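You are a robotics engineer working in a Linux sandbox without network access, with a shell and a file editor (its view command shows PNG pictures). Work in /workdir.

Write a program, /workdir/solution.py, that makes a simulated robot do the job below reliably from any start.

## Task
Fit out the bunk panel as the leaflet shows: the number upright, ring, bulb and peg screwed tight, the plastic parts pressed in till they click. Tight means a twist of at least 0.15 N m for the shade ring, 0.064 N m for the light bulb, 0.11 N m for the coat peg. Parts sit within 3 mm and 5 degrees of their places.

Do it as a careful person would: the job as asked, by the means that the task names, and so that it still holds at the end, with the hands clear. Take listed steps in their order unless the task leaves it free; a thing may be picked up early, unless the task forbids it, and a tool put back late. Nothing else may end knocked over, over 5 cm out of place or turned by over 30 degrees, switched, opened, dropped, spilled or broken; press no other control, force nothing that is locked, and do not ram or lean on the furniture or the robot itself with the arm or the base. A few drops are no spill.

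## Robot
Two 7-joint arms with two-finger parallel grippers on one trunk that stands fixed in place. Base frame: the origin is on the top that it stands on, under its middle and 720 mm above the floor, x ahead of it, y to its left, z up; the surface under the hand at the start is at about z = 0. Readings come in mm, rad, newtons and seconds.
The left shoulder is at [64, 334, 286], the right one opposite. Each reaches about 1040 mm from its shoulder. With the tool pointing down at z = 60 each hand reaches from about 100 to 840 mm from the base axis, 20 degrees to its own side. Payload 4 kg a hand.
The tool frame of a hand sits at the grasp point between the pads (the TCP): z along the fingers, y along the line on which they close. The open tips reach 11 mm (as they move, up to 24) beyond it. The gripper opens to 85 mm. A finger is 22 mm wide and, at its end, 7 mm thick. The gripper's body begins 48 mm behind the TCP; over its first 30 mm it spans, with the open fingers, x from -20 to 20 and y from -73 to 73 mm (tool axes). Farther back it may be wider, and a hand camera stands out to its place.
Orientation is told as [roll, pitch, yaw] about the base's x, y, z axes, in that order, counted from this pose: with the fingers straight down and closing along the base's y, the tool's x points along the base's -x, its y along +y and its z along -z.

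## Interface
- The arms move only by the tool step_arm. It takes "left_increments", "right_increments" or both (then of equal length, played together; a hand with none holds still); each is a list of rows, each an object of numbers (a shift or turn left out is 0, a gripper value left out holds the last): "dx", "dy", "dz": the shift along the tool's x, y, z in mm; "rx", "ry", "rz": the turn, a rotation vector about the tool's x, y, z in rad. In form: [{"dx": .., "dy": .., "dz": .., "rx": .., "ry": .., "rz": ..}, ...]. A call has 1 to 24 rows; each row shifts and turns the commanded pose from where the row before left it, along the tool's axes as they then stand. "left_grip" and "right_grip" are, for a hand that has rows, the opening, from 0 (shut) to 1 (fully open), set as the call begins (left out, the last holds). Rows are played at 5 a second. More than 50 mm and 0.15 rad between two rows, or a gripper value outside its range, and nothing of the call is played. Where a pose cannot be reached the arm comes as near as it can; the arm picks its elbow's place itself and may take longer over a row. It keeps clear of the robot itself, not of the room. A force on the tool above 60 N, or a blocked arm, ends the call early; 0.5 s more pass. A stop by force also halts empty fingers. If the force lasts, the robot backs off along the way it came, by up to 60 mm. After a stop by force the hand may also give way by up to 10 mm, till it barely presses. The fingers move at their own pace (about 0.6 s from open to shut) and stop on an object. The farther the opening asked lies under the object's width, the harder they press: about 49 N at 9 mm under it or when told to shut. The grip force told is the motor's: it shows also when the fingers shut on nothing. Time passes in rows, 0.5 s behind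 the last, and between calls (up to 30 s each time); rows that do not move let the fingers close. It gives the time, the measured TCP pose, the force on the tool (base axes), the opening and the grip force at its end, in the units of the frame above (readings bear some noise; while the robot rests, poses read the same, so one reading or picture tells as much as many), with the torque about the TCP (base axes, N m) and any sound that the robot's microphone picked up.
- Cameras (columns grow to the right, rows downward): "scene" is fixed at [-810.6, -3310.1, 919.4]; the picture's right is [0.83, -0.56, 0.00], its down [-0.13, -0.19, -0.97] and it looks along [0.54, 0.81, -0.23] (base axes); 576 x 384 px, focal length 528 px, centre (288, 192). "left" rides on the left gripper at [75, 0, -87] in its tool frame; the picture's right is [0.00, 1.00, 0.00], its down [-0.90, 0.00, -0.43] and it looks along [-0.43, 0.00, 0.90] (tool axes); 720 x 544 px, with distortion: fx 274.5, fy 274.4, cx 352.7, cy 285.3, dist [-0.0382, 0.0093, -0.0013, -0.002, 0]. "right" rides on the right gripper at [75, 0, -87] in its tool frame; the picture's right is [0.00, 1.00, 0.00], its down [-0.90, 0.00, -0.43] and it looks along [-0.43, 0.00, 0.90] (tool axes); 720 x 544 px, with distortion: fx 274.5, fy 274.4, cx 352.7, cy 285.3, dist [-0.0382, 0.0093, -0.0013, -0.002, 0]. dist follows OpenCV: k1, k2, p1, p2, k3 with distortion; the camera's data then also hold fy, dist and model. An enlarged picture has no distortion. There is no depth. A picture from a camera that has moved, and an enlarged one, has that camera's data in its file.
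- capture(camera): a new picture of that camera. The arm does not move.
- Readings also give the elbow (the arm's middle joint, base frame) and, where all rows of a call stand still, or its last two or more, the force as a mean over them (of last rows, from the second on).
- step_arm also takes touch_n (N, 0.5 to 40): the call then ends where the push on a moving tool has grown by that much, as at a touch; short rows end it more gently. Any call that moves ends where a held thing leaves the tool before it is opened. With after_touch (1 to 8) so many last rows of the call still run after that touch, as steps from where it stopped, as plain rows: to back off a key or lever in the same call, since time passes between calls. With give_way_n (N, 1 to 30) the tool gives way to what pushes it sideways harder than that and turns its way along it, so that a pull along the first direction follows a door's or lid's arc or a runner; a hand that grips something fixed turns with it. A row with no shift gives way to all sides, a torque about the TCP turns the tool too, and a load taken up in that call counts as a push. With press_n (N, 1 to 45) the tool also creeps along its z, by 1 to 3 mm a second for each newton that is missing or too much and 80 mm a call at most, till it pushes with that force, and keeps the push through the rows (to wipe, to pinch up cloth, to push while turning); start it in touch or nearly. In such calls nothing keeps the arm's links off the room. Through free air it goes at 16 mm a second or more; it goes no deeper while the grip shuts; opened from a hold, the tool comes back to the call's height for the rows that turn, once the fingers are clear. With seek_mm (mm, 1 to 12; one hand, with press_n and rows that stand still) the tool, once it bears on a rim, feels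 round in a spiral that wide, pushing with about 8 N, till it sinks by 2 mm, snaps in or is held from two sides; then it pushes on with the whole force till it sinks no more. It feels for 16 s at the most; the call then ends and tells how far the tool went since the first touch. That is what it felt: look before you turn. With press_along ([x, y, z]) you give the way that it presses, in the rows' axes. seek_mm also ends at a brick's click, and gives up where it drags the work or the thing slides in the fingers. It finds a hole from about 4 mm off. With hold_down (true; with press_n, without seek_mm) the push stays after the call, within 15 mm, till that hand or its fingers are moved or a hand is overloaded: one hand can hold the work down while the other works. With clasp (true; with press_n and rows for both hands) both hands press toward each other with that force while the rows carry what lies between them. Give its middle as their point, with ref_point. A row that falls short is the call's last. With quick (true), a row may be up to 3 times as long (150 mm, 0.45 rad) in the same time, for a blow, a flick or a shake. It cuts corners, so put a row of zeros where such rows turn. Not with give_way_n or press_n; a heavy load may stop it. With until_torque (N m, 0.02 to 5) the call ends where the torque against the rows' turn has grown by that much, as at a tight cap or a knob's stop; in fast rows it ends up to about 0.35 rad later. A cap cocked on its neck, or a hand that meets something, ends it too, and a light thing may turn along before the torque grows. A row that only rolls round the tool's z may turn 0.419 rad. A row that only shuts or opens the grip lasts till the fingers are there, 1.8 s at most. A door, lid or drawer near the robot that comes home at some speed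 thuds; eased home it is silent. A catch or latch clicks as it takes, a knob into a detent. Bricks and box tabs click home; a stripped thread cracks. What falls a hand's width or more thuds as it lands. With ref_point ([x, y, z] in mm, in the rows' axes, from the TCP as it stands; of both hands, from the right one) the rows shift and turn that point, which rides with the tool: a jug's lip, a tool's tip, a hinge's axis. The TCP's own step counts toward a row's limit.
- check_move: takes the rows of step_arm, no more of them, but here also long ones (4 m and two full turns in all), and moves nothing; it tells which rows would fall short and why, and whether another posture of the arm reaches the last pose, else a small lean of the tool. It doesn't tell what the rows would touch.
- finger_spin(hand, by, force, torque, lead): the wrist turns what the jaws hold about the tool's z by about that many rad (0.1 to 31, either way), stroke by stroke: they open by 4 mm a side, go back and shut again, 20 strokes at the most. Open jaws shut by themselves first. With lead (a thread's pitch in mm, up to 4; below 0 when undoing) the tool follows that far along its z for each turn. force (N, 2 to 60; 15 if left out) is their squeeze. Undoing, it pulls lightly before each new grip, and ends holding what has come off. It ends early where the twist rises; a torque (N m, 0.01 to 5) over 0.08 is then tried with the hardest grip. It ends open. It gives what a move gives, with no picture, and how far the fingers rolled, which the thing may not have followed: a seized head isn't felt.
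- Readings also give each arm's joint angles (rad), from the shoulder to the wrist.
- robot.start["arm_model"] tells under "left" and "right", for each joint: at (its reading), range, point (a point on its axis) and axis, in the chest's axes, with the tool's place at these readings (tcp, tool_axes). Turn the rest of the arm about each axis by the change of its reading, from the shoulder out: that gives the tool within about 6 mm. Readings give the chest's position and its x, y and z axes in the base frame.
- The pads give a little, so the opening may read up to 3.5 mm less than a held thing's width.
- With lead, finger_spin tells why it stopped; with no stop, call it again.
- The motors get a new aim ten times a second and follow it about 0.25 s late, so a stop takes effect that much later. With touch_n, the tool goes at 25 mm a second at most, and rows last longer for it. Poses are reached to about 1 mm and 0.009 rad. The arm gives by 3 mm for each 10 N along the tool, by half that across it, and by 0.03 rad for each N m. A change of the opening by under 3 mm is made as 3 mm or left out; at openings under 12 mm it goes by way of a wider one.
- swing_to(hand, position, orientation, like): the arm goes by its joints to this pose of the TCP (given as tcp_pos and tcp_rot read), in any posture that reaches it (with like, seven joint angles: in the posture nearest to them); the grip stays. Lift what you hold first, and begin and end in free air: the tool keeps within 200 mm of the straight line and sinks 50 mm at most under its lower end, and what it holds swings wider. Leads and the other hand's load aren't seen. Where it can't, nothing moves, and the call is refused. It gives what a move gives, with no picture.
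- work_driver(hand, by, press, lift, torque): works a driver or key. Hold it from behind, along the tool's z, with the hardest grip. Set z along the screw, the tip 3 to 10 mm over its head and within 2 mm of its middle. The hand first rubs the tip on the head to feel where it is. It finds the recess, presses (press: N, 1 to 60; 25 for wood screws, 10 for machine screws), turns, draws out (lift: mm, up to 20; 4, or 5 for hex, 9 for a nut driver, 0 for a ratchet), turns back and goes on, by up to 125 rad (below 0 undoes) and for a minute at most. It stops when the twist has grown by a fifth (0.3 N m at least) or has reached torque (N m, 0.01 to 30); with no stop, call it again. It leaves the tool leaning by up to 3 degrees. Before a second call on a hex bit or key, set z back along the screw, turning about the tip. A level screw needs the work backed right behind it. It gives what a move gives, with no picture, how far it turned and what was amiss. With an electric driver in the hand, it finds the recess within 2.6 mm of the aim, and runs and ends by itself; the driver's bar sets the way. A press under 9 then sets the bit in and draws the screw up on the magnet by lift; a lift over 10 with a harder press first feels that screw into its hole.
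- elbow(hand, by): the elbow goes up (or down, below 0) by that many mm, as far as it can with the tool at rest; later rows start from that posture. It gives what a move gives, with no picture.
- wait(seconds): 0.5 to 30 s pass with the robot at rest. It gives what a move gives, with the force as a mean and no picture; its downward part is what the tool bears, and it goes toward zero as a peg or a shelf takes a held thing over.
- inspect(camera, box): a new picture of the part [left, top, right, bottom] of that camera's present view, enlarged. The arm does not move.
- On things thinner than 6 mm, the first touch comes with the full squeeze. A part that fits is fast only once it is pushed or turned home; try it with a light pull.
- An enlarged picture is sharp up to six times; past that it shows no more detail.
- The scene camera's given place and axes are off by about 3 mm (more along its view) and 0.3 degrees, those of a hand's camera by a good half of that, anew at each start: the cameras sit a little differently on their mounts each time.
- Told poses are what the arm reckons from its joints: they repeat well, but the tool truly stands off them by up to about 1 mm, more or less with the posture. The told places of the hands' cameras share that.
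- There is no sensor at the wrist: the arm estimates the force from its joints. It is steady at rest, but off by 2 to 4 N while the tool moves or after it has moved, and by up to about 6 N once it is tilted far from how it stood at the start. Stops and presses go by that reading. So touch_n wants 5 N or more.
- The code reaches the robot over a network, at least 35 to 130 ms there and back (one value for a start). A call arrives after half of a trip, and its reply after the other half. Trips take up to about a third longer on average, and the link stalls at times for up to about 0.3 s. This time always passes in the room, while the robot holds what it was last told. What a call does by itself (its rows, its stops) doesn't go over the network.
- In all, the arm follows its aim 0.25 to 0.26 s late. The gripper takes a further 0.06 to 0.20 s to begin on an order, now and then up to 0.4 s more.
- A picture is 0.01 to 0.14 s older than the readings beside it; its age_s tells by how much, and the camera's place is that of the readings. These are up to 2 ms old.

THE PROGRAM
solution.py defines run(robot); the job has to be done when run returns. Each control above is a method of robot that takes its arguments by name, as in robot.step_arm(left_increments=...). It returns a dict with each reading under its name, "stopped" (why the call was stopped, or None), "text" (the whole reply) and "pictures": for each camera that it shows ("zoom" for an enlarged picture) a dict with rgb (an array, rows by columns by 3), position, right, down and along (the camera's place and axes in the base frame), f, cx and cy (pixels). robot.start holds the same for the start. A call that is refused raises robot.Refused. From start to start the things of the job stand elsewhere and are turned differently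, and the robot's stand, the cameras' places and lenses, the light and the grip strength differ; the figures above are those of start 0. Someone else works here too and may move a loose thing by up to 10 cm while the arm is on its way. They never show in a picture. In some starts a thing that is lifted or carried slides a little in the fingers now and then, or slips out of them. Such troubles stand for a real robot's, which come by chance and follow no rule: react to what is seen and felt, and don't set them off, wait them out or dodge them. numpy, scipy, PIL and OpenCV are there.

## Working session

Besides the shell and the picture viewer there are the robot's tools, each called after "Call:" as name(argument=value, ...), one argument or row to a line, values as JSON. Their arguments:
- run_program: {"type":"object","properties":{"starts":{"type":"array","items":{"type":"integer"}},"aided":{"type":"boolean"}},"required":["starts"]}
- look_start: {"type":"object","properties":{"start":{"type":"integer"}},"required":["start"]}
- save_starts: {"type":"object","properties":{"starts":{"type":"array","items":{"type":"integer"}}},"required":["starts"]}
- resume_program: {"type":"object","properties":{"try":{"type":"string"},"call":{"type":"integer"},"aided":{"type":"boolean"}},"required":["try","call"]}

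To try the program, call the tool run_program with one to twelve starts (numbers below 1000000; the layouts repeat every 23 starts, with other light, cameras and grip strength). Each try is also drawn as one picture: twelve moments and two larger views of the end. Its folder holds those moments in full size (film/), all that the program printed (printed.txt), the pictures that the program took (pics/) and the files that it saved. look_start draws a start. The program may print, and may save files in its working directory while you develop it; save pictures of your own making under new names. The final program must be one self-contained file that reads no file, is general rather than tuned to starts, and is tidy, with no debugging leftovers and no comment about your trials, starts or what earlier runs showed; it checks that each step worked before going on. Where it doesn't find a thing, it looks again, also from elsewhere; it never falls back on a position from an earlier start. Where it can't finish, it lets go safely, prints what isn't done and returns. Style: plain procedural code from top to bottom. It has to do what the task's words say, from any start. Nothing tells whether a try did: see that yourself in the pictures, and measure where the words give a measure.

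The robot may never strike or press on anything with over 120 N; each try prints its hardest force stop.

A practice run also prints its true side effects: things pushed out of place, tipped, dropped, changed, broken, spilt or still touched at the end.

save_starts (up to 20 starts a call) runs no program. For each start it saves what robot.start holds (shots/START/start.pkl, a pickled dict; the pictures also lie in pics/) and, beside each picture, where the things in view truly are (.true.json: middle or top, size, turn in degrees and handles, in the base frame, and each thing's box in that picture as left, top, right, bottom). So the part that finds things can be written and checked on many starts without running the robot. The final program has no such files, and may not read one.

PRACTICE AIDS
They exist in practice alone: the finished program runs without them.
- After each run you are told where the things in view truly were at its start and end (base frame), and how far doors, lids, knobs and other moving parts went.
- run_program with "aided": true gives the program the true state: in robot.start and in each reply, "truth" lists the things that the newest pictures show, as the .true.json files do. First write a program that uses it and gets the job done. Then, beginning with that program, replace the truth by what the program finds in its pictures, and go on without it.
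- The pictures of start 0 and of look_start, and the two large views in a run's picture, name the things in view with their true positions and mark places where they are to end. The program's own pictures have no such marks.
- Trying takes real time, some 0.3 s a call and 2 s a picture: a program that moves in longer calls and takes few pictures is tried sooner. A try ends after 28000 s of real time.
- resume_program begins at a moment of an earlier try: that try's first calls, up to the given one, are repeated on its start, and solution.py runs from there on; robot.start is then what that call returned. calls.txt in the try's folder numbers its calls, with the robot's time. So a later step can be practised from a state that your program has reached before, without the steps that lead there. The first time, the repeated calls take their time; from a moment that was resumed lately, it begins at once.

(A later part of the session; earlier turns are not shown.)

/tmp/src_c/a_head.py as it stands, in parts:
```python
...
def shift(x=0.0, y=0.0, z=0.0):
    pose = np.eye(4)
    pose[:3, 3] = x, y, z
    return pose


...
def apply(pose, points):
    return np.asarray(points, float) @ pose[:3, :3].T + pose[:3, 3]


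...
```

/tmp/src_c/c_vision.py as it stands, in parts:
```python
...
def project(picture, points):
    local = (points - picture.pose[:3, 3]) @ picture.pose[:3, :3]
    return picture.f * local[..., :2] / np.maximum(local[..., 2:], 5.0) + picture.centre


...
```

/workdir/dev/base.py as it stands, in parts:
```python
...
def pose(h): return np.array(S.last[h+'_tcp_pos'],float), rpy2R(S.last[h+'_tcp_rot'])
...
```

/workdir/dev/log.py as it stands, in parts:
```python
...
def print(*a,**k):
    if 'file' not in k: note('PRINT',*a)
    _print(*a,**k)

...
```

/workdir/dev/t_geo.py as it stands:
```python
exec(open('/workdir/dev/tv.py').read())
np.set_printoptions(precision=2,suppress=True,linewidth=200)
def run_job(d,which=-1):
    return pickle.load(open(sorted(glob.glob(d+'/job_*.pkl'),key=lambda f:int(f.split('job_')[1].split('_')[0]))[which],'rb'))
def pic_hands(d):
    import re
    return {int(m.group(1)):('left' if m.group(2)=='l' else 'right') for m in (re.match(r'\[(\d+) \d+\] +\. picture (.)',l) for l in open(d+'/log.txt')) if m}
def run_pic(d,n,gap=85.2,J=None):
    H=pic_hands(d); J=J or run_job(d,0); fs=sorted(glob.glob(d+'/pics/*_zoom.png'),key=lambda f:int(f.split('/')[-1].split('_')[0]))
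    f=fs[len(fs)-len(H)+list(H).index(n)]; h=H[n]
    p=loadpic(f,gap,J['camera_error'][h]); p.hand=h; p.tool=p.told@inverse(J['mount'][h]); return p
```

Call:
run_program(
  starts=[94,95,96,97,98,99,100,101,102,103,104,105],
)

```text
start 94: the program ran to its end; ended at 2184 s after 829 calls; force stops 0; side effects: none; picture: runs/034_start94/film.png
truly, at the start (base frame, mm): bunk panel middle [241.0, 107.0, 18.0], turned -21.0 degrees; lamp shade middle [380.0, -414.0, 7.0], turned 113.0 degrees; shelf bracket middle [213.0, 517.0, 40.0], turned -86.0 degrees; shelf bracket middle [218.0, 437.0, 40.0], turned -86.0 degrees; phone ledge middle [307.0, 453.0, 38.0], turned -86.0 degrees; lamp holder middle [172.0, -400.0, 24.0], turned -68.0 degrees; shade ring middle [321.0, 650.0, 11.0], turned -2.0 degrees; light bulb middle [266.0, -146.0, 18.0], turned -68.0 degrees; module frame middle [119.0, -127.0, 9.0], turned -62.0 degrees; touch switch module middle [354.0, -181.0, 12.0], turned -179.0 degrees; wide port module middle [509.0, -77.0, 12.0], turned 31.0 degrees; slim port module middle [527.0, -232.0, 12.0], turned -63.0 degrees; cover plate middle [245.0, -270.0, 6.0], turned 87.0 degrees; bulb stand middle [375.0, -107.0, 11.0], turned -90.0 degrees; leaflet middle [562.0, 179.0, 133.0], turned -86.0 degrees; slotted block middle [257.0, 450.0, 9.0], turned -86.0 degrees
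truly, at the end (base frame, mm): bunk panel middle [240.0, 107.0, 18.0], turned -20.0 degrees; shelf bracket middle [213.0, 517.0, 40.0], turned -86.0 degrees; shelf bracket middle [218.0, 437.0, 40.0], turned -86.0 degrees; phone ledge middle [307.0, 453.0, 38.0], turned -86.0 degrees; shade ring middle [164.0, 184.0, 45.0], turned -5.0 degrees; light bulb middle [164.0, 184.0, 76.0], turned -83.0 degrees; wide port module middle [324.0, 127.0, 29.0], turned -20.0 degrees; cover plate middle [324.0, 127.0, 33.0], turned 160.0 degrees; bed number tile middle [160.0, -59.0, 12.0], turned 60.0 degrees; slotted block middle [257.0, 450.0, 9.0], turned -86.0 degrees
Trying again: the orange module could not be lined up.
Trying again: the left arm did not get through (stopped in row 6 (left hand): the held thing left the tool; the commanded pose is now the measured one).
Trying again: the marks on the tile could not be read.
Trying again: the marks on the tile could not be read.
Trying again: the marks on the tile could not be read.
Trying again: the marks on the tile could not be read.
Trying again: the marks on the tile could not be read.
Trying again: the marks on the tile could not be read.
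Trying again: the marks on the tile could not be read.
Trying again: the marks on the tile could not be read.
Trying again: the marks on the tile could not be read.
Trying again: the marks on the tile could not be read.
Trying again: the marks on the tile could not be read.
Trying again: the marks on the tile could not be read.
Trying again: the right arm did not get through (stopped in row 1 (right hand): the held thing left the tool; the commanded pose is now the measured one).
Not fitted: tile, left bracket, right bracket, ledge.

start 95: the program ran to its end; ended at 1422 s after 624 calls; force stops 1, the hardest at 60 N; side effects: none; picture: runs/034_start95/film.png
truly, at the start (base frame, mm): bunk panel middle [295.0, 200.0, 18.0], turned -90.0 degrees; lamp shade middle [406.0, -305.0, 7.0], turned -67.0 degrees; shelf bracket middle [181.0, 574.0, 40.0], turned -80.0 degrees; shelf bracket middle [194.0, 495.0, 40.0], turned -80.0 degrees; phone ledge middle [281.0, 521.0, 38.0], turned -80.0 degrees; lamp holder middle [501.0, -215.0, 24.0], turned 163.0 degrees; shade ring middle [516.0, 590.0, 11.0], turned -102.0 degrees; light bulb middle [115.0, 125.0, 18.0], turned -88.0 degrees; module frame middle [164.0, -27.0, 9.0], turned 59.0 degrees; touch switch module middle [256.0, 7.0, 12.0], turned 55.0 degrees; wide port module middle [561.0, -89.0, 12.0], turned -28.0 degrees; slim port module middle [303.0, -112.0, 12.0], turned -34.0 degrees; cover plate middle [97.0, -172.0, 6.0], turned 46.0 degrees; bed number tile middle [323.0, -195.0, 12.0], turned 21.0 degrees; coat peg middle [462.0, 462.0, 14.0], turned 164.0 degrees; bulb stand middle [375.0, -7.0, 11.0], turned -90.0 degrees
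truly, at the end (base frame, mm): bunk panel middle [295.0, 200.0, 18.0], turned -90.0 degrees; lamp shade middle [341.0, 297.0, 39.0], turned -6.0 degrees; shelf bracket middle [244.0, 286.0, 45.0], turned -90.0 degrees; shelf bracket middle [243.0, 116.0, 45.0], turned -90.0 degrees; phone ledge middle [259.0, 201.0, 58.0], turned -90.0 degrees; lamp holder middle [341.0, 298.0, 34.0], turned 179.0 degrees; shade ring middle [341.0, 298.0, 45.0], turned -138.0 degrees; light bulb middle [341.0, 298.0, 76.0], turned 7.0 degrees; module frame middle [343.0, 128.0, 19.0], turned -90.0 degrees; touch switch module middle [343.0, 157.0, 29.0], turned -90.0 degrees; wide port module middle [343.0, 128.0, 29.0], turned -91.0 degrees; slim port module middle [342.0, 99.0, 29.0], turned -90.0 degrees; cover plate middle [343.0, 128.0, 33.0], turned 90.0 degrees; bed number tile middle [345.0, 228.0, 24.0], turned -90.0 degrees; coat peg middle [217.0, 200.0, 44.0], turned 18.0 degrees; slotted block middle [232.0, 512.0, 9.0], turned -80.0 degrees
All parts are fitted.

start 96: the program ran to its end; ended at 1468 s after 650 calls; force stops 0; side effects: none; picture: runs/034_start96/film.png
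truly, at the start (base frame, mm): bunk panel middle [273.0, 123.0, 18.0], turned -2.0 degrees; lamp shade middle [533.0, -315.0, 7.0], turned 118.0 degrees; shelf bracket middle [334.0, 472.0, 40.0], turned -106.0 degrees; shelf bracket middle [312.0, 396.0, 40.0], turned -106.0 degrees; phone ledge middle [402.0, 381.0, 38.0], turned -106.0 degrees; lamp holder middle [313.0, -401.0, 24.0], turned -81.0 degrees; shade ring middle [61.0, 493.0, 11.0], turned -168.0 degrees; light bulb middle [291.0, -35.0, 18.0], turned 148.0 degrees; module frame middle [200.0, -172.0, 9.0], turned -131.0 degrees; touch switch module middle [205.0, -35.0, 12.0], turned -2.0 degrees; wide port module middle [446.0, -250.0, 12.0], turned 4.0 degrees; slim port module middle [440.0, -103.0, 12.0], turned 6.0 degrees; cover plate middle [195.0, -338.0, 6.0], turned -49.0 degrees; bed number tile middle [298.0, -188.0, 12.0], turned 177.0 degrees; bulb stand middle [375.0, -107.0, 11.0], turned -90.0 degrees; leaflet middle [608.0, 132.0, 133.0], turned -92.0 degrees
truly, at the end (base frame, mm): bunk panel middle [272.0, 122.0, 18.0], turned -2.0 degrees; lamp shade middle [177.0, 172.0, 39.0], turned -168.0 degrees; shelf bracket middle [185.0, 74.0, 45.0], turned -2.0 degrees; shelf bracket middle [355.0, 67.0, 45.0], turned -2.0 degrees; phone ledge middle [270.0, 87.0, 58.0], turned -2.0 degrees; lamp holder middle [176.0, 172.0, 34.0], turned -3.0 degrees; shade ring middle [176.0, 172.0, 45.0], turned -150.0 degrees; light bulb middle [176.0, 172.0, 76.0], turned -78.0 degrees; module frame middle [346.0, 167.0, 19.0], turned -2.0 degrees; touch switch module middle [317.0, 169.0, 29.0], turned -3.0 degrees; wide port module middle [346.0, 168.0, 30.0], turned 178.0 degrees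; slim port module middle [375.0, 166.0, 29.0], turned -2.0 degrees; cover plate middle [346.0, 167.0, 33.0], turned -2.0 degrees; bed number tile middle [246.0, 174.0, 24.0], turned -2.0 degrees; coat peg middle [269.0, 45.0, 44.0], turned -117.0 degrees; slotted block middle [353.0, 394.0, 9.0], turned -106.0 degrees
All parts are fitted.

start 97: the program ran to its end; ended at 3170 s after 1427 calls; force stops 0; side effects: none; picture: runs/034_start97/film.png
truly, at the start (base frame, mm): bunk panel middle [340.0, 214.0, 18.0], turned -91.0 degrees; lamp shade middle [357.0, -100.0, 7.0], turned 50.0 degrees; shelf bracket middle [278.0, 614.0, 40.0], turned -85.0 degrees; shelf bracket middle [284.0, 534.0, 40.0], turned -85.0 degrees; phone ledge middle [373.0, 551.0, 38.0], turned -85.0 degrees; lamp holder middle [264.0, -308.0, 24.0], turned 118.0 degrees; shade ring middle [435.0, 735.0, 11.0], turned 23.0 degrees; light bulb middle [349.0, -199.0, 18.0], turned 126.0 degrees; module frame middle [119.0, 86.0, 9.0], turned -114.0 degrees; touch switch module middle [280.0, -64.0, 12.0], turned -80.0 degrees; wide port module middle [114.0, -68.0, 12.0], turned -41.0 degrees; slim port module middle [185.0, -103.0, 12.0], turned -156.0 degrees; cover plate middle [71.0, -160.0, 6.0], turned 145.0 degrees; bed number tile middle [343.0, -306.0, 12.0], turned -65.0 degrees; bulb stand middle [375.0, -7.0, 11.0], turned -90.0 degrees; leaflet middle [575.0, 146.0, 133.0], turned -95.0 degrees
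truly, at the end (base frame, mm): bunk panel middle [340.0, 214.0, 18.0], turned -91.0 degrees; lamp shade middle [386.0, 311.0, 39.0], turned 113.0 degrees; shelf bracket middle [278.0, 614.0, 40.0], turned -85.0 degrees; shelf bracket middle [284.0, 534.0, 40.0], turned -85.0 degrees; phone ledge middle [373.0, 551.0, 38.0], turned -85.0 degrees; lamp holder middle [387.0, 311.0, 34.0], turned 180.0 degrees; shade ring middle [435.0, 735.0, 11.0], turned 23.0 degrees; light bulb middle [349.0, -199.0, 18.0], turned 126.0 degrees; module frame middle [119.0, 86.0, 9.0], turned -114.0 degrees; touch switch module middle [280.0, -64.0, 12.0], turned -80.0 degrees; wide port module middle [114.0, -68.0, 12.0], turned -41.0 degrees; slim port module middle [185.0, -103.0, 12.0], turned -156.0 degrees; cover plate middle [71.0, -160.0, 6.0], turned 145.0 degrees; bed number tile middle [343.0, -306.0, 12.0], turned -65.0 degrees; slotted block middle [323.0, 547.0, 9.0], turned -85.0 degrees
Trying again: the ring was not found.
Trying again: the ring was not found.
Trying again: the ring was not found.
Trying again: the ring was not found.
Trying again: the ring was not found.
Trying again: the ring was not found.
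Trying again: the ring was not found.
Trying again: the ring was not found.
Trying again: the ring was not found.
Trying again: the ring was not found.
Trying again: no way to take the ring.
Trying again: the ring was not found.
Trying again: the ring was not found.
Trying again: the ring was not found.
Not fitted: ring, bulb, frame, orange module, blue module, black module, cover, peg, tile, left bracket, right bracket, ledge.

start 98: the program ran to its end; ended at 1417 s after 637 calls; force stops 0; side effects: none; picture: runs/034_start98/film.png
truly, at the start (base frame, mm): bunk panel middle [295.0, -100.0, 18.0], turned -90.0 degrees; lamp shade middle [406.0, -507.0, 7.0], turned -126.0 degrees; shelf bracket middle [209.0, 280.0, 40.0], turned -95.0 degrees; shelf bracket middle [202.0, 200.0, 40.0], turned -95.0 degrees; phone ledge middle [292.0, 202.0, 38.0], turned -95.0 degrees; lamp holder middle [441.0, -190.0, 24.0], turned 7.0 degrees; shade ring middle [146.0, 373.0, 11.0], turned -109.0 degrees; light bulb middle [499.0, -368.0, 18.0], turned 75.0 degrees; module frame middle [95.0, -481.0, 9.0], turned 80.0 degrees; touch switch module middle [198.0, -305.0, 12.0], turned 164.0 degrees; wide port module middle [263.0, -305.0, 15.0], turned -63.0 degrees; slim port module middle [388.0, -406.0, 12.0], turned -96.0 degrees; cover plate middle [211.0, -504.0, 6.0], turned -126.0 degrees; bed number tile middle [59.0, -167.0, 12.0], turned -92.0 degrees; coat peg middle [407.0, 394.0, 14.0], turned -165.0 degrees; leaflet middle [581.0, -23.0, 133.0], turned -91.0 degrees
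truly, at the end (base frame, mm): bunk panel middle [294.0, -100.0, 18.0], turned -90.0 degrees; lamp shade middle [340.0, -2.0, 39.0], turned -61.0 degrees; shelf bracket middle [242.0, -15.0, 45.0], turned -90.0 degrees; shelf bracket middle [242.0, -185.0, 45.0], turned -90.0 degrees; phone ledge middle [258.0, -100.0, 58.0], turned -90.0 degrees; lamp holder middle [340.0, -2.0, 34.0], turned 0.0 degrees; shade ring middle [340.0, -2.0, 45.0], turned -66.0 degrees; light bulb middle [340.0, -2.0, 76.0], turned 59.0 degrees; touch switch module middle [342.0, -143.0, 29.0], turned -90.0 degrees; wide port module middle [342.0, -172.0, 29.0], turned -90.0 degrees; slim port module middle [342.0, -201.0, 29.0], turned -90.0 degrees; cover plate middle [342.0, -172.0, 33.0], turned -90.0 degrees; bed number tile middle [344.0, -72.0, 24.0], turned -90.0 degrees; coat peg middle [216.0, -100.0, 44.0], turned -15.0 degrees; bulb stand middle [375.0, -306.0, 11.0], turned -90.0 degrees
Trying again: no way to take the frame.
All parts are fitted.

start 99: the program ran to its end; ended at 1332 s after 581 calls; force stops 0; side effects: none; picture: runs/034_start99/film.png
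truly, at the start (base frame, mm): bunk panel middle [301.0, 207.0, 18.0], turned -92.0 degrees; lamp shade middle [515.0, -152.0, 7.0], turned -146.0 degrees; shelf bracket middle [231.0, 577.0, 40.0], turned -89.0 degrees; shelf bracket middle [233.0, 497.0, 40.0], turned -89.0 degrees; phone ledge middle [323.0, 509.0, 38.0], turned -89.0 degrees; lamp holder middle [426.0, -284.0, 24.0], turned -116.0 degrees; shade ring middle [81.0, 569.0, 11.0], turned 166.0 degrees; light bulb middle [124.0, 118.0, 18.0], turned -13.0 degrees; module frame middle [13.0, -146.0, 9.0], turned -80.0 degrees; touch switch module middle [157.0, 15.0, 12.0], turned -93.0 degrees; slim port module middle [136.0, -236.0, 12.0], turned -120.0 degrees; cover plate middle [268.0, -91.0, 6.0], turned 58.0 degrees; bed number tile middle [265.0, -193.0, 12.0], turned -75.0 degrees; coat peg middle [404.0, 517.0, 14.0], turned -155.0 degrees; bulb stand middle [375.0, -7.0, 11.0], turned -90.0 degrees; leaflet middle [595.0, 213.0, 133.0], turned -82.0 degrees
truly, at the end (base frame, mm): bunk panel middle [301.0, 209.0, 18.0], turned -92.0 degrees; lamp shade middle [351.0, 304.0, 39.0], turned -93.0 degrees; shelf bracket middle [253.0, 296.0, 45.0], turned -92.0 degrees; shelf bracket middle [245.0, 126.0, 45.0], turned -92.0 degrees; phone ledge middle [265.0, 211.0, 58.0], turned -93.0 degrees; lamp holder middle [351.0, 305.0, 34.0], turned -92.0 degrees; shade ring middle [351.0, 305.0, 45.0], turned 84.0 degrees; light bulb middle [351.0, 305.0, 76.0], turned 43.0 degrees; module frame middle [345.0, 135.0, 19.0], turned -92.0 degrees; touch switch module middle [347.0, 164.0, 29.0], turned 88.0 degrees; wide port module middle [345.0, 135.0, 29.0], turned 87.0 degrees; slim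 port module middle [344.0, 106.0, 29.0], turned -93.0 degrees; cover plate middle [345.0, 135.0, 33.0], turned 88.0 degrees; bed number tile middle [352.0, 235.0, 24.0], turned -93.0 degrees; coat peg middle [223.0, 212.0, 44.0], turned -107.0 degrees; slotted block middle [273.0, 508.0, 9.0], turned -89.0 degrees
Trying again: the fingers missed the shade.
All parts are fitted.

start 100: the program ran to its end; ended at 1329 s after 605 calls; force stops 0; side effects: none; picture: runs/034_start100/film.png
truly, at the start (base frame, mm): bunk panel middle [295.0, 100.0, 18.0], turned -90.0 degrees; lamp shade middle [69.0, -156.0, 7.0], turned -142.0 degrees; shelf bracket middle [277.0, 463.0, 40.0], turned -76.0 degrees; shelf bracket middle [296.0, 385.0, 40.0], turned -76.0 degrees; phone ledge middle [381.0, 416.0, 38.0], turned -76.0 degrees; lamp holder middle [470.0, -198.0, 24.0], turned -108.0 degrees; shade ring middle [496.0, 595.0, 11.0], turned -96.0 degrees; light bulb middle [259.0, -126.0, 18.0], turned -120.0 degrees; module frame middle [101.0, 66.0, 9.0], turned 85.0 degrees; touch switch module middle [235.0, -226.0, 12.0], turned -5.0 degrees; wide port module middle [433.0, 34.0, 12.0], turned 104.0 degrees; slim port module middle [154.0, -129.0, 12.0], turned -72.0 degrees; cover plate middle [293.0, -411.0, 6.0], turned 147.0 degrees; bed number tile middle [347.0, -193.0, 12.0], turned -131.0 degrees; leaflet middle [595.0, 85.0, 133.0], turned -91.0 degrees; bulb stand middle [375.0, -107.0, 11.0], turned -90.0 degrees
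truly, at the end (base frame, mm): bunk panel middle [294.0, 100.0, 18.0], turned -90.0 degrees; lamp shade middle [341.0, 198.0, 39.0], turned -120.0 degrees; shelf bracket middle [243.0, 185.0, 45.0], turned -90.0 degrees; shelf bracket middle [242.0, 15.0, 45.0], turned -90.0 degrees; phone ledge middle [259.0, 100.0, 58.0], turned -90.0 degrees; lamp holder middle [341.0, 198.0, 34.0], turned -90.0 degrees; shade ring middle [341.0, 198.0, 45.0], turned -160.0 degrees; light bulb middle [341.0, 198.0, 76.0], turned -149.0 degrees; module frame middle [342.0, 28.0, 19.0], turned -90.0 degrees; touch switch module middle [342.0, 57.0, 29.0], turned 89.0 degrees; wide port module middle [342.0, 28.0, 29.0], turned 90.0 degrees; slim port module middle [342.0, -1.0, 29.0], turned 90.0 degrees; cover plate middle [342.0, 28.0, 33.0], turned -90.0 degrees; bed number tile middle [344.0, 128.0, 24.0], turned -90.0 degrees; coat peg middle [216.0, 100.0, 44.0], turned 20.0 degrees; slotted block middle [333.0, 404.0, 9.0], turned -76.0 degrees
All parts are fitted.

start 101: the program ran to its end; ended at 1446 s after 620 calls; force stops 0; side effects: none; picture: runs/034_start101/film.png
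truly, at the start (base frame, mm): bunk panel middle [307.0, 199.0, 18.0], turned -87.0 degrees; lamp shade middle [533.0, -270.0, 7.0], turned 49.0 degrees; phone ledge middle [236.0, 530.0, 38.0], turned -96.0 degrees; lamp holder middle [498.0, -68.0, 24.0], turned -124.0 degrees; shade ring middle [492.0, 703.0, 11.0], turned 87.0 degrees; light bulb middle [249.0, -115.0, 18.0], turned 80.0 degrees; module frame middle [56.0, -151.0, 9.0], turned -28.0 degrees; touch switch module middle [106.0, 31.0, 12.0], turned -85.0 degrees; wide port module middle [428.0, -95.0, 12.0], turned 77.0 degrees; slim port module middle [135.0, 175.0, 12.0], turned 128.0 degrees; cover plate middle [271.0, -275.0, 6.0], turned -87.0 degrees; bed number tile middle [391.0, -232.0, 12.0], turned -7.0 degrees; coat peg middle [376.0, 524.0, 14.0], turned -20.0 degrees; bulb stand middle [375.0, -7.0, 11.0], turned -90.0 degrees; leaflet middle [547.0, 276.0, 133.0], turned -89.0 degrees; slotted block middle [186.0, 536.0, 9.0], turned -96.0 degrees
truly, at the end (base frame, mm): bunk panel middle [306.0, 199.0, 18.0], turned -88.0 degrees; lamp shade middle [348.0, 298.0, 39.0], turned 106.0 degrees; shelf bracket middle [251.0, 282.0, 45.0], turned -88.0 degrees; shelf bracket middle [258.0, 112.0, 45.0], turned -88.0 degrees; phone ledge middle [270.0, 197.0, 58.0], turned -88.0 degrees; lamp holder middle [348.0, 299.0, 34.0], turned -88.0 degrees; shade ring middle [348.0, 299.0, 45.0], turned 28.0 degrees; light bulb middle [348.0, 299.0, 76.0], turned 176.0 degrees; touch switch module middle [356.0, 158.0, 29.0], turned 92.0 degrees; wide port module middle [357.0, 129.0, 29.0], turned -87.0 degrees; slim port module middle [358.0, 100.0, 29.0], turned -88.0 degrees; cover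 plate middle [357.0, 129.0, 33.0], turned -88.0 degrees; bed number tile middle [355.0, 229.0, 24.0], turned -88.0 degrees; coat peg middle [228.0, 196.0, 44.0], turned 44.0 degrees; slotted block middle [186.0, 535.0, 9.0], turned -96.0 degrees; leaflet middle [547.0, 276.0, 133.0], turned -89.0 degrees
All parts are fitted.

start 102: the program ran to its end; ended at 1375 s after 600 calls; force stops 1, the hardest at 60 N; side effects: none; picture: runs/034_start102/film.png
truly, at the start (base frame, mm): bunk panel middle [299.0, -185.0, 18.0], turned -91.0 degrees; lamp shade middle [327.0, -636.0, 7.0], turned -134.0 degrees; shelf bracket middle [162.0, 188.0, 40.0], turned -90.0 degrees; shelf bracket middle [161.0, 108.0, 40.0], turned -90.0 degrees; phone ledge middle [252.0, 117.0, 38.0], turned -90.0 degrees; lamp holder middle [55.0, -430.0, 24.0], turned -20.0 degrees; shade ring middle [311.0, 281.0, 11.0], turned 153.0 degrees; light bulb middle [209.0, -387.0, 18.0], turned 114.0 degrees; module frame middle [449.0, -639.0, 9.0], turned -79.0 degrees; touch switch module middle [472.0, -486.0, 12.0], turned -18.0 degrees; wide port module middle [331.0, -485.0, 12.0], turned -170.0 degrees; slim port module middle [152.0, -120.0, 12.0], turned -83.0 degrees; cover plate middle [208.0, -614.0, 6.0], turned -94.0 degrees; bed number tile middle [125.0, -593.0, 12.0], turned 19.0 degrees; coat peg middle [351.0, 63.0, 14.0], turned -6.0 degrees; bulb stand middle [375.0, -407.0, 11.0], turned -90.0 degrees
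truly, at the end (base frame, mm): bunk panel middle [298.0, -184.0, 18.0], turned -91.0 degrees; lamp shade middle [344.0, -87.0, 39.0], turned -36.0 degrees; shelf bracket middle [246.0, -98.0, 45.0], turned -91.0 degrees; shelf bracket middle [244.0, -268.0, 45.0], turned -91.0 degrees; phone ledge middle [261.0, -183.0, 58.0], turned -91.0 degrees; lamp holder middle [345.0, -87.0, 34.0], turned -1.0 degrees; shade ring middle [345.0, -87.0, 45.0], turned 130.0 degrees; light bulb middle [345.0, -87.0, 76.0], turned -99.0 degrees; module frame middle [345.0, -257.0, 19.0], turned -91.0 degrees; touch switch module middle [345.0, -228.0, 29.0], turned 89.0 degrees; wide port module middle [345.0, -257.0, 29.0], turned -91.0 degrees; slim port module middle [344.0, -286.0, 29.0], turned -90.0 degrees; cover plate middle [345.0, -257.0, 33.0], turned -91.0 degrees; bed number tile middle [348.0, -157.0, 24.0], turned -90.0 degrees; coat peg middle [220.0, -183.0, 44.0], turned 86.0 degrees; bulb stand middle [379.0, -409.0, 11.0], turned -89.0 degrees
All parts are fitted.

start 103: the program ran to its end; ended at 1278 s after 522 calls; force stops 0; side effects: none; picture: runs/034_start103/film.png
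truly, at the start (base frame, mm): bunk panel middle [295.0, 200.0, 18.0], turned -90.0 degrees; lamp shade middle [368.0, -160.0, 7.0], turned 62.0 degrees; shelf bracket middle [180.0, 575.0, 40.0], turned -95.0 degrees; shelf bracket middle [172.0, 495.0, 40.0], turned -95.0 degrees; phone ledge middle [263.0, 497.0, 38.0], turned -95.0 degrees; lamp holder middle [184.0, -69.0, 24.0], turned 38.0 degrees; shade ring middle [262.0, 698.0, 11.0], turned -117.0 degrees; light bulb middle [267.0, -21.0, 18.0], turned -90.0 degrees; touch switch module middle [450.0, 119.0, 12.0], turned 66.0 degrees; wide port module middle [365.0, -78.0, 12.0], turned 112.0 degrees; slim port module middle [441.0, -88.0, 12.0], turned 1.0 degrees; cover plate middle [83.0, -175.0, 6.0], turned -26.0 degrees; bed number tile middle [507.0, -37.0, 12.0], turned 109.0 degrees; coat peg middle [527.0, 631.0, 14.0], turned -168.0 degrees; bulb stand middle [375.0, -7.0, 11.0], turned -90.0 degrees; slotted block middle [213.0, 501.0, 9.0], turned -95.0 degrees
truly, at the end (base frame, mm): bunk panel middle [294.0, 200.0, 18.0], turned -90.0 degrees; lamp shade middle [340.0, 298.0, 39.0], turned 68.0 degrees; shelf bracket middle [242.0, 284.0, 45.0], turned -90.0 degrees; shelf bracket middle [243.0, 114.0, 45.0], turned -90.0 degrees; phone ledge middle [258.0, 199.0, 58.0], turned -90.0 degrees; lamp holder middle [340.0, 298.0, 34.0], turned 90.0 degrees; shade ring middle [340.0, 298.0, 45.0], turned 177.0 degrees; light bulb middle [340.0, 298.0, 76.0], turned -133.0 degrees; module frame middle [342.0, 128.0, 19.0], turned -90.0 degrees; touch switch module middle [342.0, 157.0, 29.0], turned -90.0 degrees; wide port module middle [342.0, 128.0, 29.0], turned 90.0 degrees; slim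 port module middle [342.0, 99.0, 29.0], turned -90.0 degrees; cover plate middle [342.0, 128.0, 33.0], turned 90.0 degrees; bed number tile middle [344.0, 228.0, 24.0], turned -90.0 degrees; coat peg middle [216.0, 200.0, 44.0], turned -71.0 degrees; slotted block middle [213.0, 501.0, 9.0], turned -95.0 degrees
All parts are fitted.

start 104: the program ran to its end; ended at 1504 s after 677 calls; force stops 0; side effects: none; picture: runs/034_start104/film.png
truly, at the start (base frame, mm): bunk panel middle [345.0, -95.0, 18.0], turned -92.0 degrees; lamp shade middle [37.0, -430.0, 7.0], turned -179.0 degrees; shelf bracket middle [247.0, 299.0, 40.0], turned -108.0 degrees; shelf bracket middle [222.0, 223.0, 40.0], turned -108.0 degrees; phone ledge middle [311.0, 205.0, 38.0], turned -108.0 degrees; lamp holder middle [131.0, -198.0, 24.0], turned 50.0 degrees; shade ring middle [405.0, 445.0, 11.0], turned -86.0 degrees; light bulb middle [445.0, -315.0, 18.0], turned 74.0 degrees; module frame middle [280.0, -483.0, 9.0], turned -14.0 degrees; touch switch module middle [325.0, -382.0, 12.0], turned -1.0 degrees; wide port module middle [414.0, -437.0, 12.0], turned 4.0 degrees; slim port module middle [180.0, -39.0, 12.0], turned -3.0 degrees; cover plate middle [239.0, -333.0, 6.0], turned -95.0 degrees; bed number tile middle [327.0, -570.0, 12.0], turned 48.0 degrees; coat peg middle [555.0, 237.0, 14.0], turned -22.0 degrees; leaflet middle [598.0, -144.0, 133.0], turned -89.0 degrees
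truly, at the end (base frame, mm): bunk panel middle [345.0, -95.0, 18.0], turned -92.0 degrees; lamp shade middle [394.0, 1.0, 39.0], turned -65.0 degrees; shelf bracket middle [296.0, -8.0, 45.0], turned -92.0 degrees; shelf bracket middle [289.0, -178.0, 45.0], turned -92.0 degrees; phone ledge middle [308.0, -93.0, 58.0], turned -92.0 degrees; lamp holder middle [394.0, 1.0, 34.0], turned 88.0 degrees; shade ring middle [394.0, 1.0, 45.0], turned -164.0 degrees; light bulb middle [394.0, 1.0, 76.0], turned -42.0 degrees; module frame middle [390.0, -168.0, 19.0], turned -92.0 degrees; touch switch module middle [391.0, -139.0, 29.0], turned -92.0 degrees; wide port module middle [390.0, -168.0, 29.0], turned 88.0 degrees; slim port module middle [389.0, -197.0, 29.0], turned 88.0 degrees; cover plate middle [390.0, -168.0, 33.0], turned -92.0 degrees; bed number tile middle [396.0, -69.0, 24.0], turned -92.0 degrees; coat peg middle [267.0, -92.0, 44.0], turned 23.0 degrees; bulb stand middle [375.0, -304.0, 11.0], turned -90.0 degrees
Trying again: the fingers missed the blue module.
All parts are fitted.

start 105: the program ran to its end; ended at 1293 s after 535 calls; force stops 0; side effects: none; picture: runs/034_start105/film.png
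truly, at the start (base frame, mm): bunk panel middle [317.0, -202.0, 18.0], turned -91.0 degrees; lamp shade middle [225.0, -421.0, 7.0], turned -150.0 degrees; shelf bracket middle [210.0, 189.0, 40.0], turned -121.0 degrees; shelf bracket middle [170.0, 120.0, 40.0], turned -121.0 degrees; phone ledge middle [252.0, 83.0, 38.0], turned -121.0 degrees; lamp holder middle [406.0, -500.0, 24.0], turned 44.0 degrees; shade ring middle [341.0, 300.0, 11.0], turned 80.0 degrees; light bulb middle [394.0, -412.0, 42.0], turned -104.0 degrees; module frame middle [104.0, -447.0, 9.0], turned -164.0 degrees; touch switch module middle [489.0, -562.0, 12.0], turned 5.0 degrees; wide port module middle [95.0, -228.0, 12.0], turned -98.0 degrees; slim port module middle [22.0, -533.0, 12.0], turned 156.0 degrees; cover plate middle [400.0, -689.0, 6.0], turned -171.0 degrees; bed number tile middle [212.0, -677.0, 12.0], turned 176.0 degrees; coat peg middle [412.0, 190.0, 14.0], turned -38.0 degrees; leaflet middle [559.0, -171.0, 133.0], turned -97.0 degrees
truly, at the end (base frame, mm): bunk panel middle [316.0, -202.0, 18.0], turned -91.0 degrees; lamp shade middle [363.0, -105.0, 39.0], turned -64.0 degrees; shelf bracket middle [265.0, -116.0, 45.0], turned -91.0 degrees; shelf bracket middle [263.0, -286.0, 45.0], turned -91.0 degrees; phone ledge middle [280.0, -201.0, 58.0], turned -91.0 degrees; lamp holder middle [364.0, -105.0, 34.0], turned 88.0 degrees; shade ring middle [364.0, -105.0, 45.0], turned 45.0 degrees; light bulb middle [364.0, -105.0, 76.0], turned -37.0 degrees; module frame middle [363.0, -275.0, 19.0], turned -91.0 degrees; touch switch module middle [364.0, -246.0, 29.0], turned -90.0 degrees; wide port module middle [363.0, -275.0, 29.0], turned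 90.0 degrees; slim port module middle [363.0, -304.0, 29.0], turned -90.0 degrees; cover plate middle [363.0, -275.0, 33.0], turned -91.0 degrees; bed number tile middle [367.0, -175.0, 24.0], turned -91.0 degrees; coat peg middle [238.0, -201.0, 44.0], turned 130.0 degrees; bulb stand middle [394.0, -412.0, 11.0], turned -104.0 degrees
All parts are fitted.
```

```bash
cd /workdir
python3 dev/lg.py 034_start94 | sed -n '/===== tile/,$p' | cut -c1-190 | head -22; python3 dev/lg.py 034_start94 | tail -12 | cut -c1-190; echo; python3 dev/lg.py 034_start97 | sed -n '/===== ring/,$p' | cut -c1-170 | head -16; ls runs/034_start94 | grep seen_tile | head -20 | tr '\n' ' '
```

```text
585 1480s ===== tile
585  plan_staging tile right cost 5.8 open 52 lean 45/45 base None from (32.7 -236.4 -1.5 | 0 0.1 -0.8) to (160 -60 0 | 0 0 150)
592  seen_again tile True a0.75 (35.2 -236.1 -0.3 | 0 0.1 -0.9)
592  approach TROUBLE the marks on the tile could not be read
592  PRINT Trying again: the marks on the tile could not be read.
602  best_match tile [595,598,602] table 0.59 (33.4 -236 0.1 | 0 0 -0.6) space 0.59 (33.3 -235.9 0.1 | 0.3 0.3 -0.6) => 0.59
602  find_again tile(33.4 -236 0.1 | 0 0 -0.6)
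602 1533s ===== tile
602  plan_staging tile right cost 5.9 open 52 lean 45/45 base None from (33.4 -236 0.1 | 0 0 -0.6) to (160 -60 0 | 0 0 150)
607  seen_again tile True a0.77 (34.4 -236.2 -0.1 | 0 0.1 -0.9)
607  approach TROUBLE the marks on the tile could not be read
607  PRINT Trying again: the marks on the tile could not be read.
617  best_match tile [610,613,617] table 0.59 (33.4 -236.1 -0.2 | 0 0 -0.7) space 0.59 (33.1 -235.9 -0.1 | 0.4 0.9 -0.8) => 0.59
617  find_again tile(33.4 -236.1 -0.2 | 0 0 -0.7)
617 1583s ===== tile
617  plan_staging tile right cost 5.8 open 52 lean 45/45 base None from (33.4 -236.1 -0.2 | 0 0 -0.7) to (160 -60 0 | 0 0 150)
621  seen_again tile True a0.78 (34.8 -236 -0.1 | 0 0.2 -0.8)
621  approach TROUBLE the marks on the tile could not be read
621  PRINT Trying again: the marks on the tile could not be read.
631  best_match tile [624,627,631] table 0.59 (33.3 -236 -0.1 | 0 0 -0.6) space 0.59 (32.9 -236 0 | 0 1.2 -0.7) => 0.59
631  find_again tile(33.3 -236 -0.1 | 0 0 -0.6)
631 1630s ===== tile
795  line_up TROUBLE the right arm did not get through (@1 the held thing left the tool; the commanded pose is now the measured one)
795  set_down TROUBLE the right arm did not get through (@1 the held thing left the tool; the commanded pose is now the measured one)
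795  PRINT Trying again: the right arm did not get through (@1 the held thing left the tool; the commanded pose is now the measured one).
807  best_match tile [800,803,807] table 0.54 (35.9 -237.3 0.7 | 0.1 -0.1 -3) space 0.56 (37.1 -237.2 0.4 | -0.8 3.7 177.4) => 0.54
807  find_again tile(35.9 -237.3 0.7 | 0.1 0.1 -93)
807 2135s ===== tile
807  plan_staging tile right cost 7.6 open 52 lean 45/45 base None from (35.9 -237.3 0.7 | 0.1 0.1 -93) to (160 -60 0 | 0 0 60)
811  seen_again tile True a0.79 (37.5 -238.1 -0.7 | -0.2 0 -93.2)
811  approach tile right cost 7.6 open 52 lean 45/45 base None from (37.5 -238.1 -0.7 | -0.2 0 -93.2) to (160 -60 0 | 0 0 60)
815  low_way None
822  held tile a0.80 (0.9 -0.3 0 | 0 -2 -0.2)
829  PRINT Not fitted: tile,left bracket,right bracket,ledge.

92 214s ===== ring
92  plan_staging ring right cost 4.6 open 53 lean 60/30 base None from (479.6 -29.3 16.5 | -5.3 90 -99.2) to (460 -120 0 | 0 0 90)
99  seen_again ring False a0.11 (479.6 -29.3 16.5 | -5.3 90 -99.2)
107  best_match ring [101,103,107] table 0.09 (673.5 225.7 0.4 | 0 0 44.6) space 0.10 (285.7 90.8 43.6 | -140.8 51.3 -115.3) => 0.04
130  best_match ring [113,116,119,123,126,130] table 0.11 (519.2 -32 19.9 | 91.4 90 100.5) space 0.08 (278.1 192.3 6.6 | -65.7 76.7 -64) => 0.11
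139  best_match ring [134,136,139] table 0.06 (638 71.6 -0.1 | 0 0 -17.7) space 0.18 (742.7 -281.8 61.4 | 10.3 32.9 18) => 0.11
157  best_match ring [145,148,153,157] table 0.04 (-39.7 -420.4 18.6 | 179.3 90 29.9) space 0.18 (435.8 346.8 36.5 | -141.1 -2.8 177.3) => 0.15
165  best_match ring [160,163,165] table 0.14 (89.1 -104.5 18.4 | -175.6 90 -105) space 0.11 (389.7 340.7 21.7 | 175.7 71 -95.2) => 0.10
183  best_match ring [168,171,174,178,180,183] table 0.14 (519.2 -32.7 20 | 57.9 90 69.9) space 0.11 (334.5 561.8 55.5 | -11.4 81.2 -3.2) => 0.14
192  best_match ring [187,189,192] table 0.05 (575.2 85.9 21.6 | -180 0 177.7) space 0.19 (741.9 -281.3 60.9 | -10 31.9 -17.6) => 0.12
192  find_again TROUBLE the ring was not found
192  approach TROUBLE the ring was not found
192  PRINT Trying again: the ring was not found.
200  best_match ring [195,198,200] table 0.10 (537.4 122.1 18.3 | 138 90 170.5) space 0.12 (325.5 72.6 56.7 | -173.7 1.9 167.4) => 0.10
222  best_match ring [206,209,212,216,219,222] table 0.10 (520.8 -30.4 17.7 | -179 90 167.7) space 0.09 (115.9 27.8 40.2 | -179.8 69.4 -101.7) => 0.10
231  best_match ring [226,228,231] table 0.05 (574.8 87.4 21.1 | 180 0 164.5) space 0.16 (754.5 -280.7 79.5 | -175.8 -33.7 173.2) => 0.12
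o592_seen_tile.jpg o607_seen_tile.jpg o621_seen_tile.jpg o637_seen_tile.jpg o655_seen_tile.jpg o672_seen_tile.jpg o689_seen_tile.jpg o705_seen_tile.jpg o721_seen_tile.jpg o737_seen_tile.jpg o755_seen_tile.jpg o772_seen_tile.jpg o774_seen_tile.jpg o790_seen_tile.jpg o811_seen_tile.jpg 
```

```bash
cd /workdir && cat > /tmp/v1.py <<'EOF'
exec(open('/workdir/dev/t_geo.py').read())
d='runs/034_start94'; J=run_job(d,0)
ims=[cv2.imread(d+'/o592_seen_tile.jpg')[...,::-1],cv2.imread(d+'/o811_seen_tile.jpg')[...,::-1]]
d='runs/034_start97'; J=run_job(d,0); H=pic_hands(d)
ring=shift(435,735,0)
for n in list(H)[:14]:
    p=run_pic(d,n,85.2,J); px=project(p,apply(ring,[[0,0,11]]))[0]; print(n,H[n],p.pose[:3,3],px,p.f)
ns=[n for n in list(H)[:10] if (lambda p:np.all((project(p,np.array([[435,735,11.]]))[0]>0)&(project(p,np.array([[435,735,11.]]))[0]<[720,544])))(run_pic(d,n,85.2,J))]
print(ns)
ims+=[np.clip(run_pic(d,n,85.2,J).rgb,0,255).astype(np.uint8) for n in ns[:2]]
W=np.zeros((1088,1440,3),np.uint8)
for i,m in enumerate(ims): W[544*(i//2):544*(i//2)+544,720*(i%2):720*(i%2)+720]=cv2.resize(np.ascontiguousarray(m),(720,544))
cv2.imwrite('v/a.png',W[...,::-1])
EOF
python3 /tmp/v1.py
```

```text
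8 left [299.02 118.74 417.31] [  699.32 -1562.23] 263.7
11 left [298.82 379.24 417.31] [ 519.01 -331.84] 263.7
14 left [299.12 638.65 417.21] [460.49  71.35] 263.7
17 right [ 299.74 -119.65  416.95] [299.77 497.38] 263.7
20 right [ 300.14 -379.75  416.85] [306.05 541.75] 263.7
23 right [ 299.64 -639.55  416.65] [310.82 575.71] 263.7
26 left [341.88 212.95 279.11] [273.12 779.99] 424.1
29 left [339.95 288.1  268.41] [-13623.11 -40493.21] 419.1
36 right [339.84 211.56 277.65] [-2387.43 -8431.85] 394.9
39 right [340.45 139.66 268.27] [280.95 667.89] 428.9
42 right [ 337.18 -184.13  144.33] [-116802.47   99139.53] 867.5
50 left [ 281.98 -379.77  203.61] [-372.16 1881.13] 1096.7
58 left [459.67 290.4  170.01] [-812.14  383.85] 565.3
59 left [459.57 290.5  169.91] [-194.29  360.9 ] 263.7
[14, 17, 20]
```

View /workdir/v/a.png

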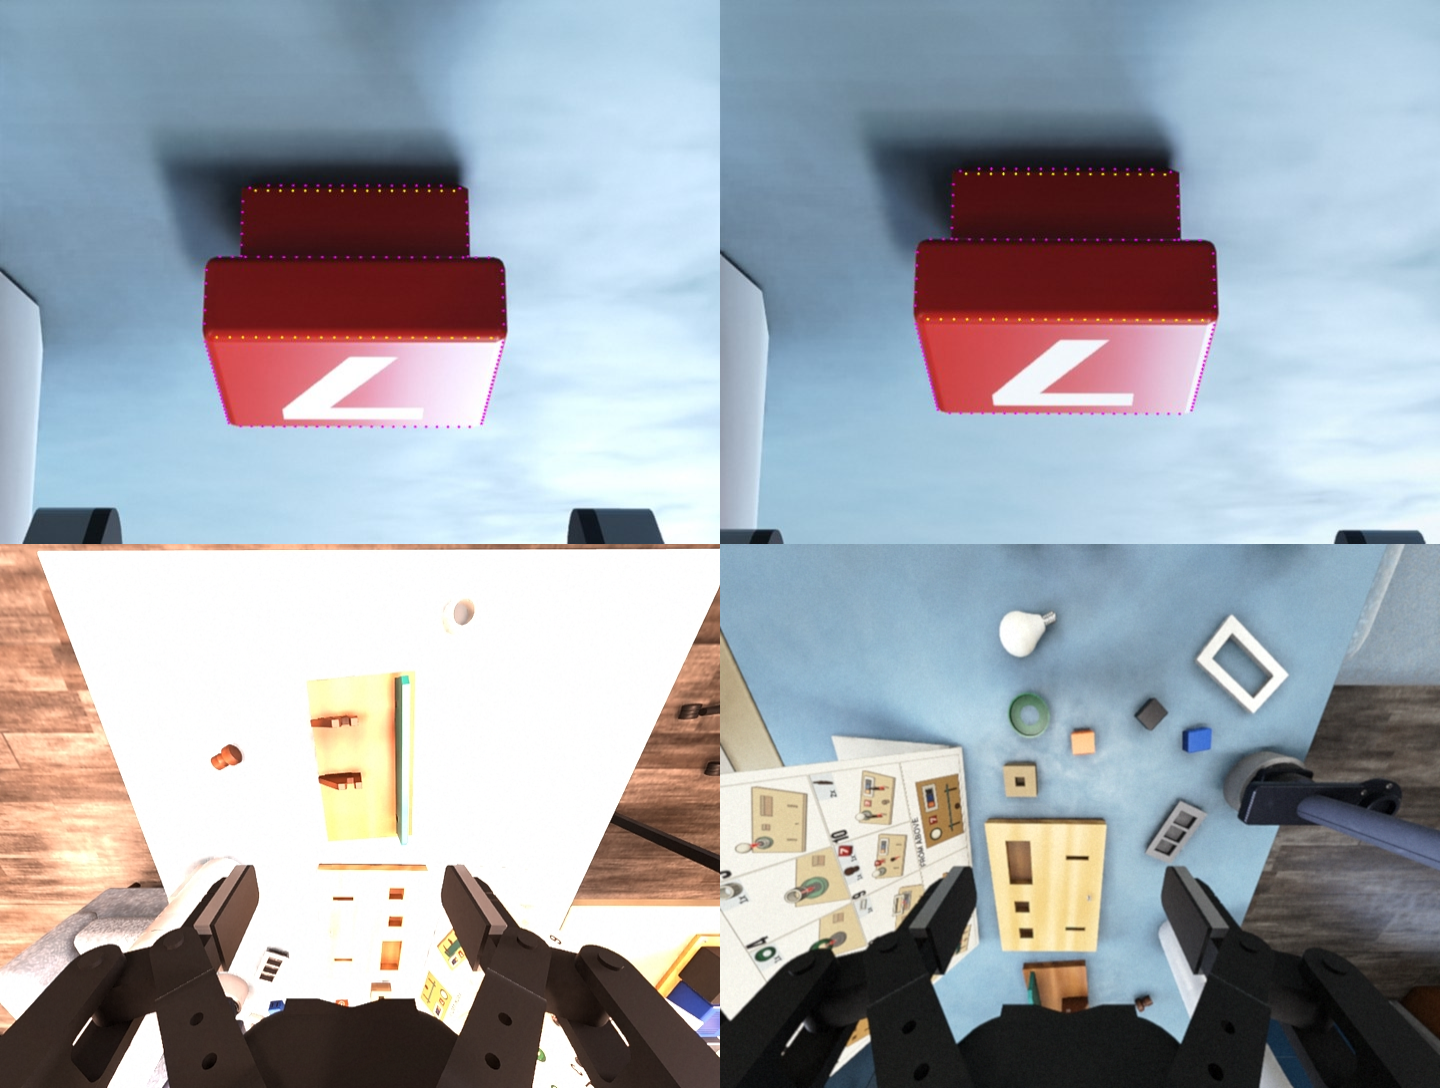

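```bash
cd /workdir && cat > /tmp/v2.py <<'EOF'
exec(open('/workdir/dev/t_geo.py').read())
d='runs/034_start97'; J=run_job(d,0); H=pic_hands(d)
ns=[n for n in H if H[n]=='left']
P_=[(n,run_pic(d,n,85.2,J)) for n in ns[:40]]
print([(n,int(100*(p.rgb.min(axis=2)>250).mean())) for n,p in P_])
sel=[8,11,26,29,50,58,59]+[n for n,p in P_ if n>100][:5]
W=np.zeros((3*272,4*360,3),np.uint8)
for i,n in enumerate(sel):
    m=cv2.resize(np.clip(dict(P_)[n].rgb,0,255).astype(np.uint8),(360,272),interpolation=cv2.INTER_AREA); cv2.putText(m,str(n),(5,20),0,0.7,(255,0,255),2)
    W[272*(i//4):272*(i//4)+272,360*(i%4):360*(i%4)+360]=m
cv2.imwrite('v/a.png',W[...,::-1])
# exposure over all runs
for d in sorted(glob.glob('runs/02[138]_*')+glob.glob('runs/03[34]_*')):
    try: H=pic_hands(d); J=run_job(d,0)
    except Exception: continue
    r=[int(100*(run_pic(d,n,85.2,J).rgb.min(axis=2)>250).mean()) for n in list(H)[:6]]
    if max(r)>4: print(d,r,[H[n][0] for n in list(H)[:6]])
EOF
python3 /tmp/v2.py; ls runs/034_start97/pics | head -5; cat runs/034_start97/pics/$(ls runs/034_start97/pics | grep json | sed -n 5p) | cut -c1-500
```

```text
[(8, 32), (11, 50), (14, 51), (26, 69), (29, 64), (50, 76), (58, 23), (59, 52), (70, 28), (71, 56), (74, 44), (82, 25), (83, 51), (91, 41), (92, 57), (113, 41), (116, 49), (119, 51), (145, 44), (148, 50), (160, 51), (163, 64), (165, 63), (168, 33), (171, 49), (174, 51), (206, 42), (209, 49), (212, 50), (237, 50), (240, 50), (253, 37), (255, 64), (258, 62), (261, 47), (264, 46), (267, 50), (302, 37), (305, 49), (308, 51)]
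runs/021_start46 [0, 0, 6, 7, 8, 5] ['l', 'l', 'l', 'r', 'r', 'r']
runs/021_start48 [0, 0, 0, 6, 6, 0] ['l', 'l', 'l', 'r', 'r', 'r']
runs/021_start51 [0, 0, 0, 0, 6, 0] ['l', 'l', 'l', 'r', 'r', 'r']
runs/021_start52 [6, 0, 0, 3, 0, 0] ['l', 'l', 'l', 'r', 'r', 'r']
runs/021_start54 [0, 6, 0, 0, 4, 0] ['l', 'l', 'l', 'r', 'r', 'r']
runs/023_start59 [5, 1, 0, 0, 0, 2] ['l', 'l', 'l', 'r', 'r', 'r']
runs/023_start63 [0, 0, 0, 6, 5, 0] ['l', 'l', 'l', 'r', 'r', 'r']
runs/023_start64 [5, 4, 4, 0, 0, 0] ['l', 'l', 'l', 'r', 'r', 'r']
runs/023_start65 [0, 0, 0, 2, 6, 0] ['l', 'l', 'l', 'r', 'r', 'r']
runs/023_start66 [0, 0, 0, 0, 6, 1] ['l', 'l', 'l', 'r', 'r', 'r']
runs/023_start68 [0, 0, 0, 0, 6, 0] ['l', 'l', 'l', 'r', 'r', 'r']
runs/028_start71 [0, 0, 0, 0, 5, 0] ['l', 'l', 'l', 'r', 'r', 'r']
runs/028_start74 [8, 4, 1, 0, 2, 0] ['l', 'l', 'l', 'r', 'r', 'r']
runs/033_start83 [0, 1, 1, 1, 10, 2] ['l', 'l', 'l', 'r', 'r', 'r']
runs/033_start85 [1, 5, 2, 8, 6, 0] ['l', 'l', 'l', 'r', 'r', 'r']
runs/033_start86 [4, 0, 0, 7, 2, 0] ['l', 'l', 'l', 'r', 'r', 'r']
runs/033_start93 [5, 0, 0, 6, 4, 0] ['l', 'l', 'l', 'r', 'r', 'r']
runs/034_start102 [6, 0, 1, 8, 6, 1] ['l', 'l', 'l', 'r', 'r', 'r']
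runs/034_start96 [0, 0, 0, 0, 7, 1] ['l', 'l', 'l', 'r', 'r', 'r']
runs/034_start97 [32, 50, 51, 0, 2, 0] ['l', 'l', 'l', 'r', 'r', 'r']
000_left.json
000_left.png
000_right.json
000_right.png
000_scene.json
{"position": [300.0, 379.5, 417.5], "right": [1.0, -0.001, -0.0007], "down": [-0.0006, -0.902, 0.4315], "along": [-0.001, -0.4315, -0.902], "f": 263.7, "cx": 349.4, "cy": 284.2, "age_s": 0.019}
```

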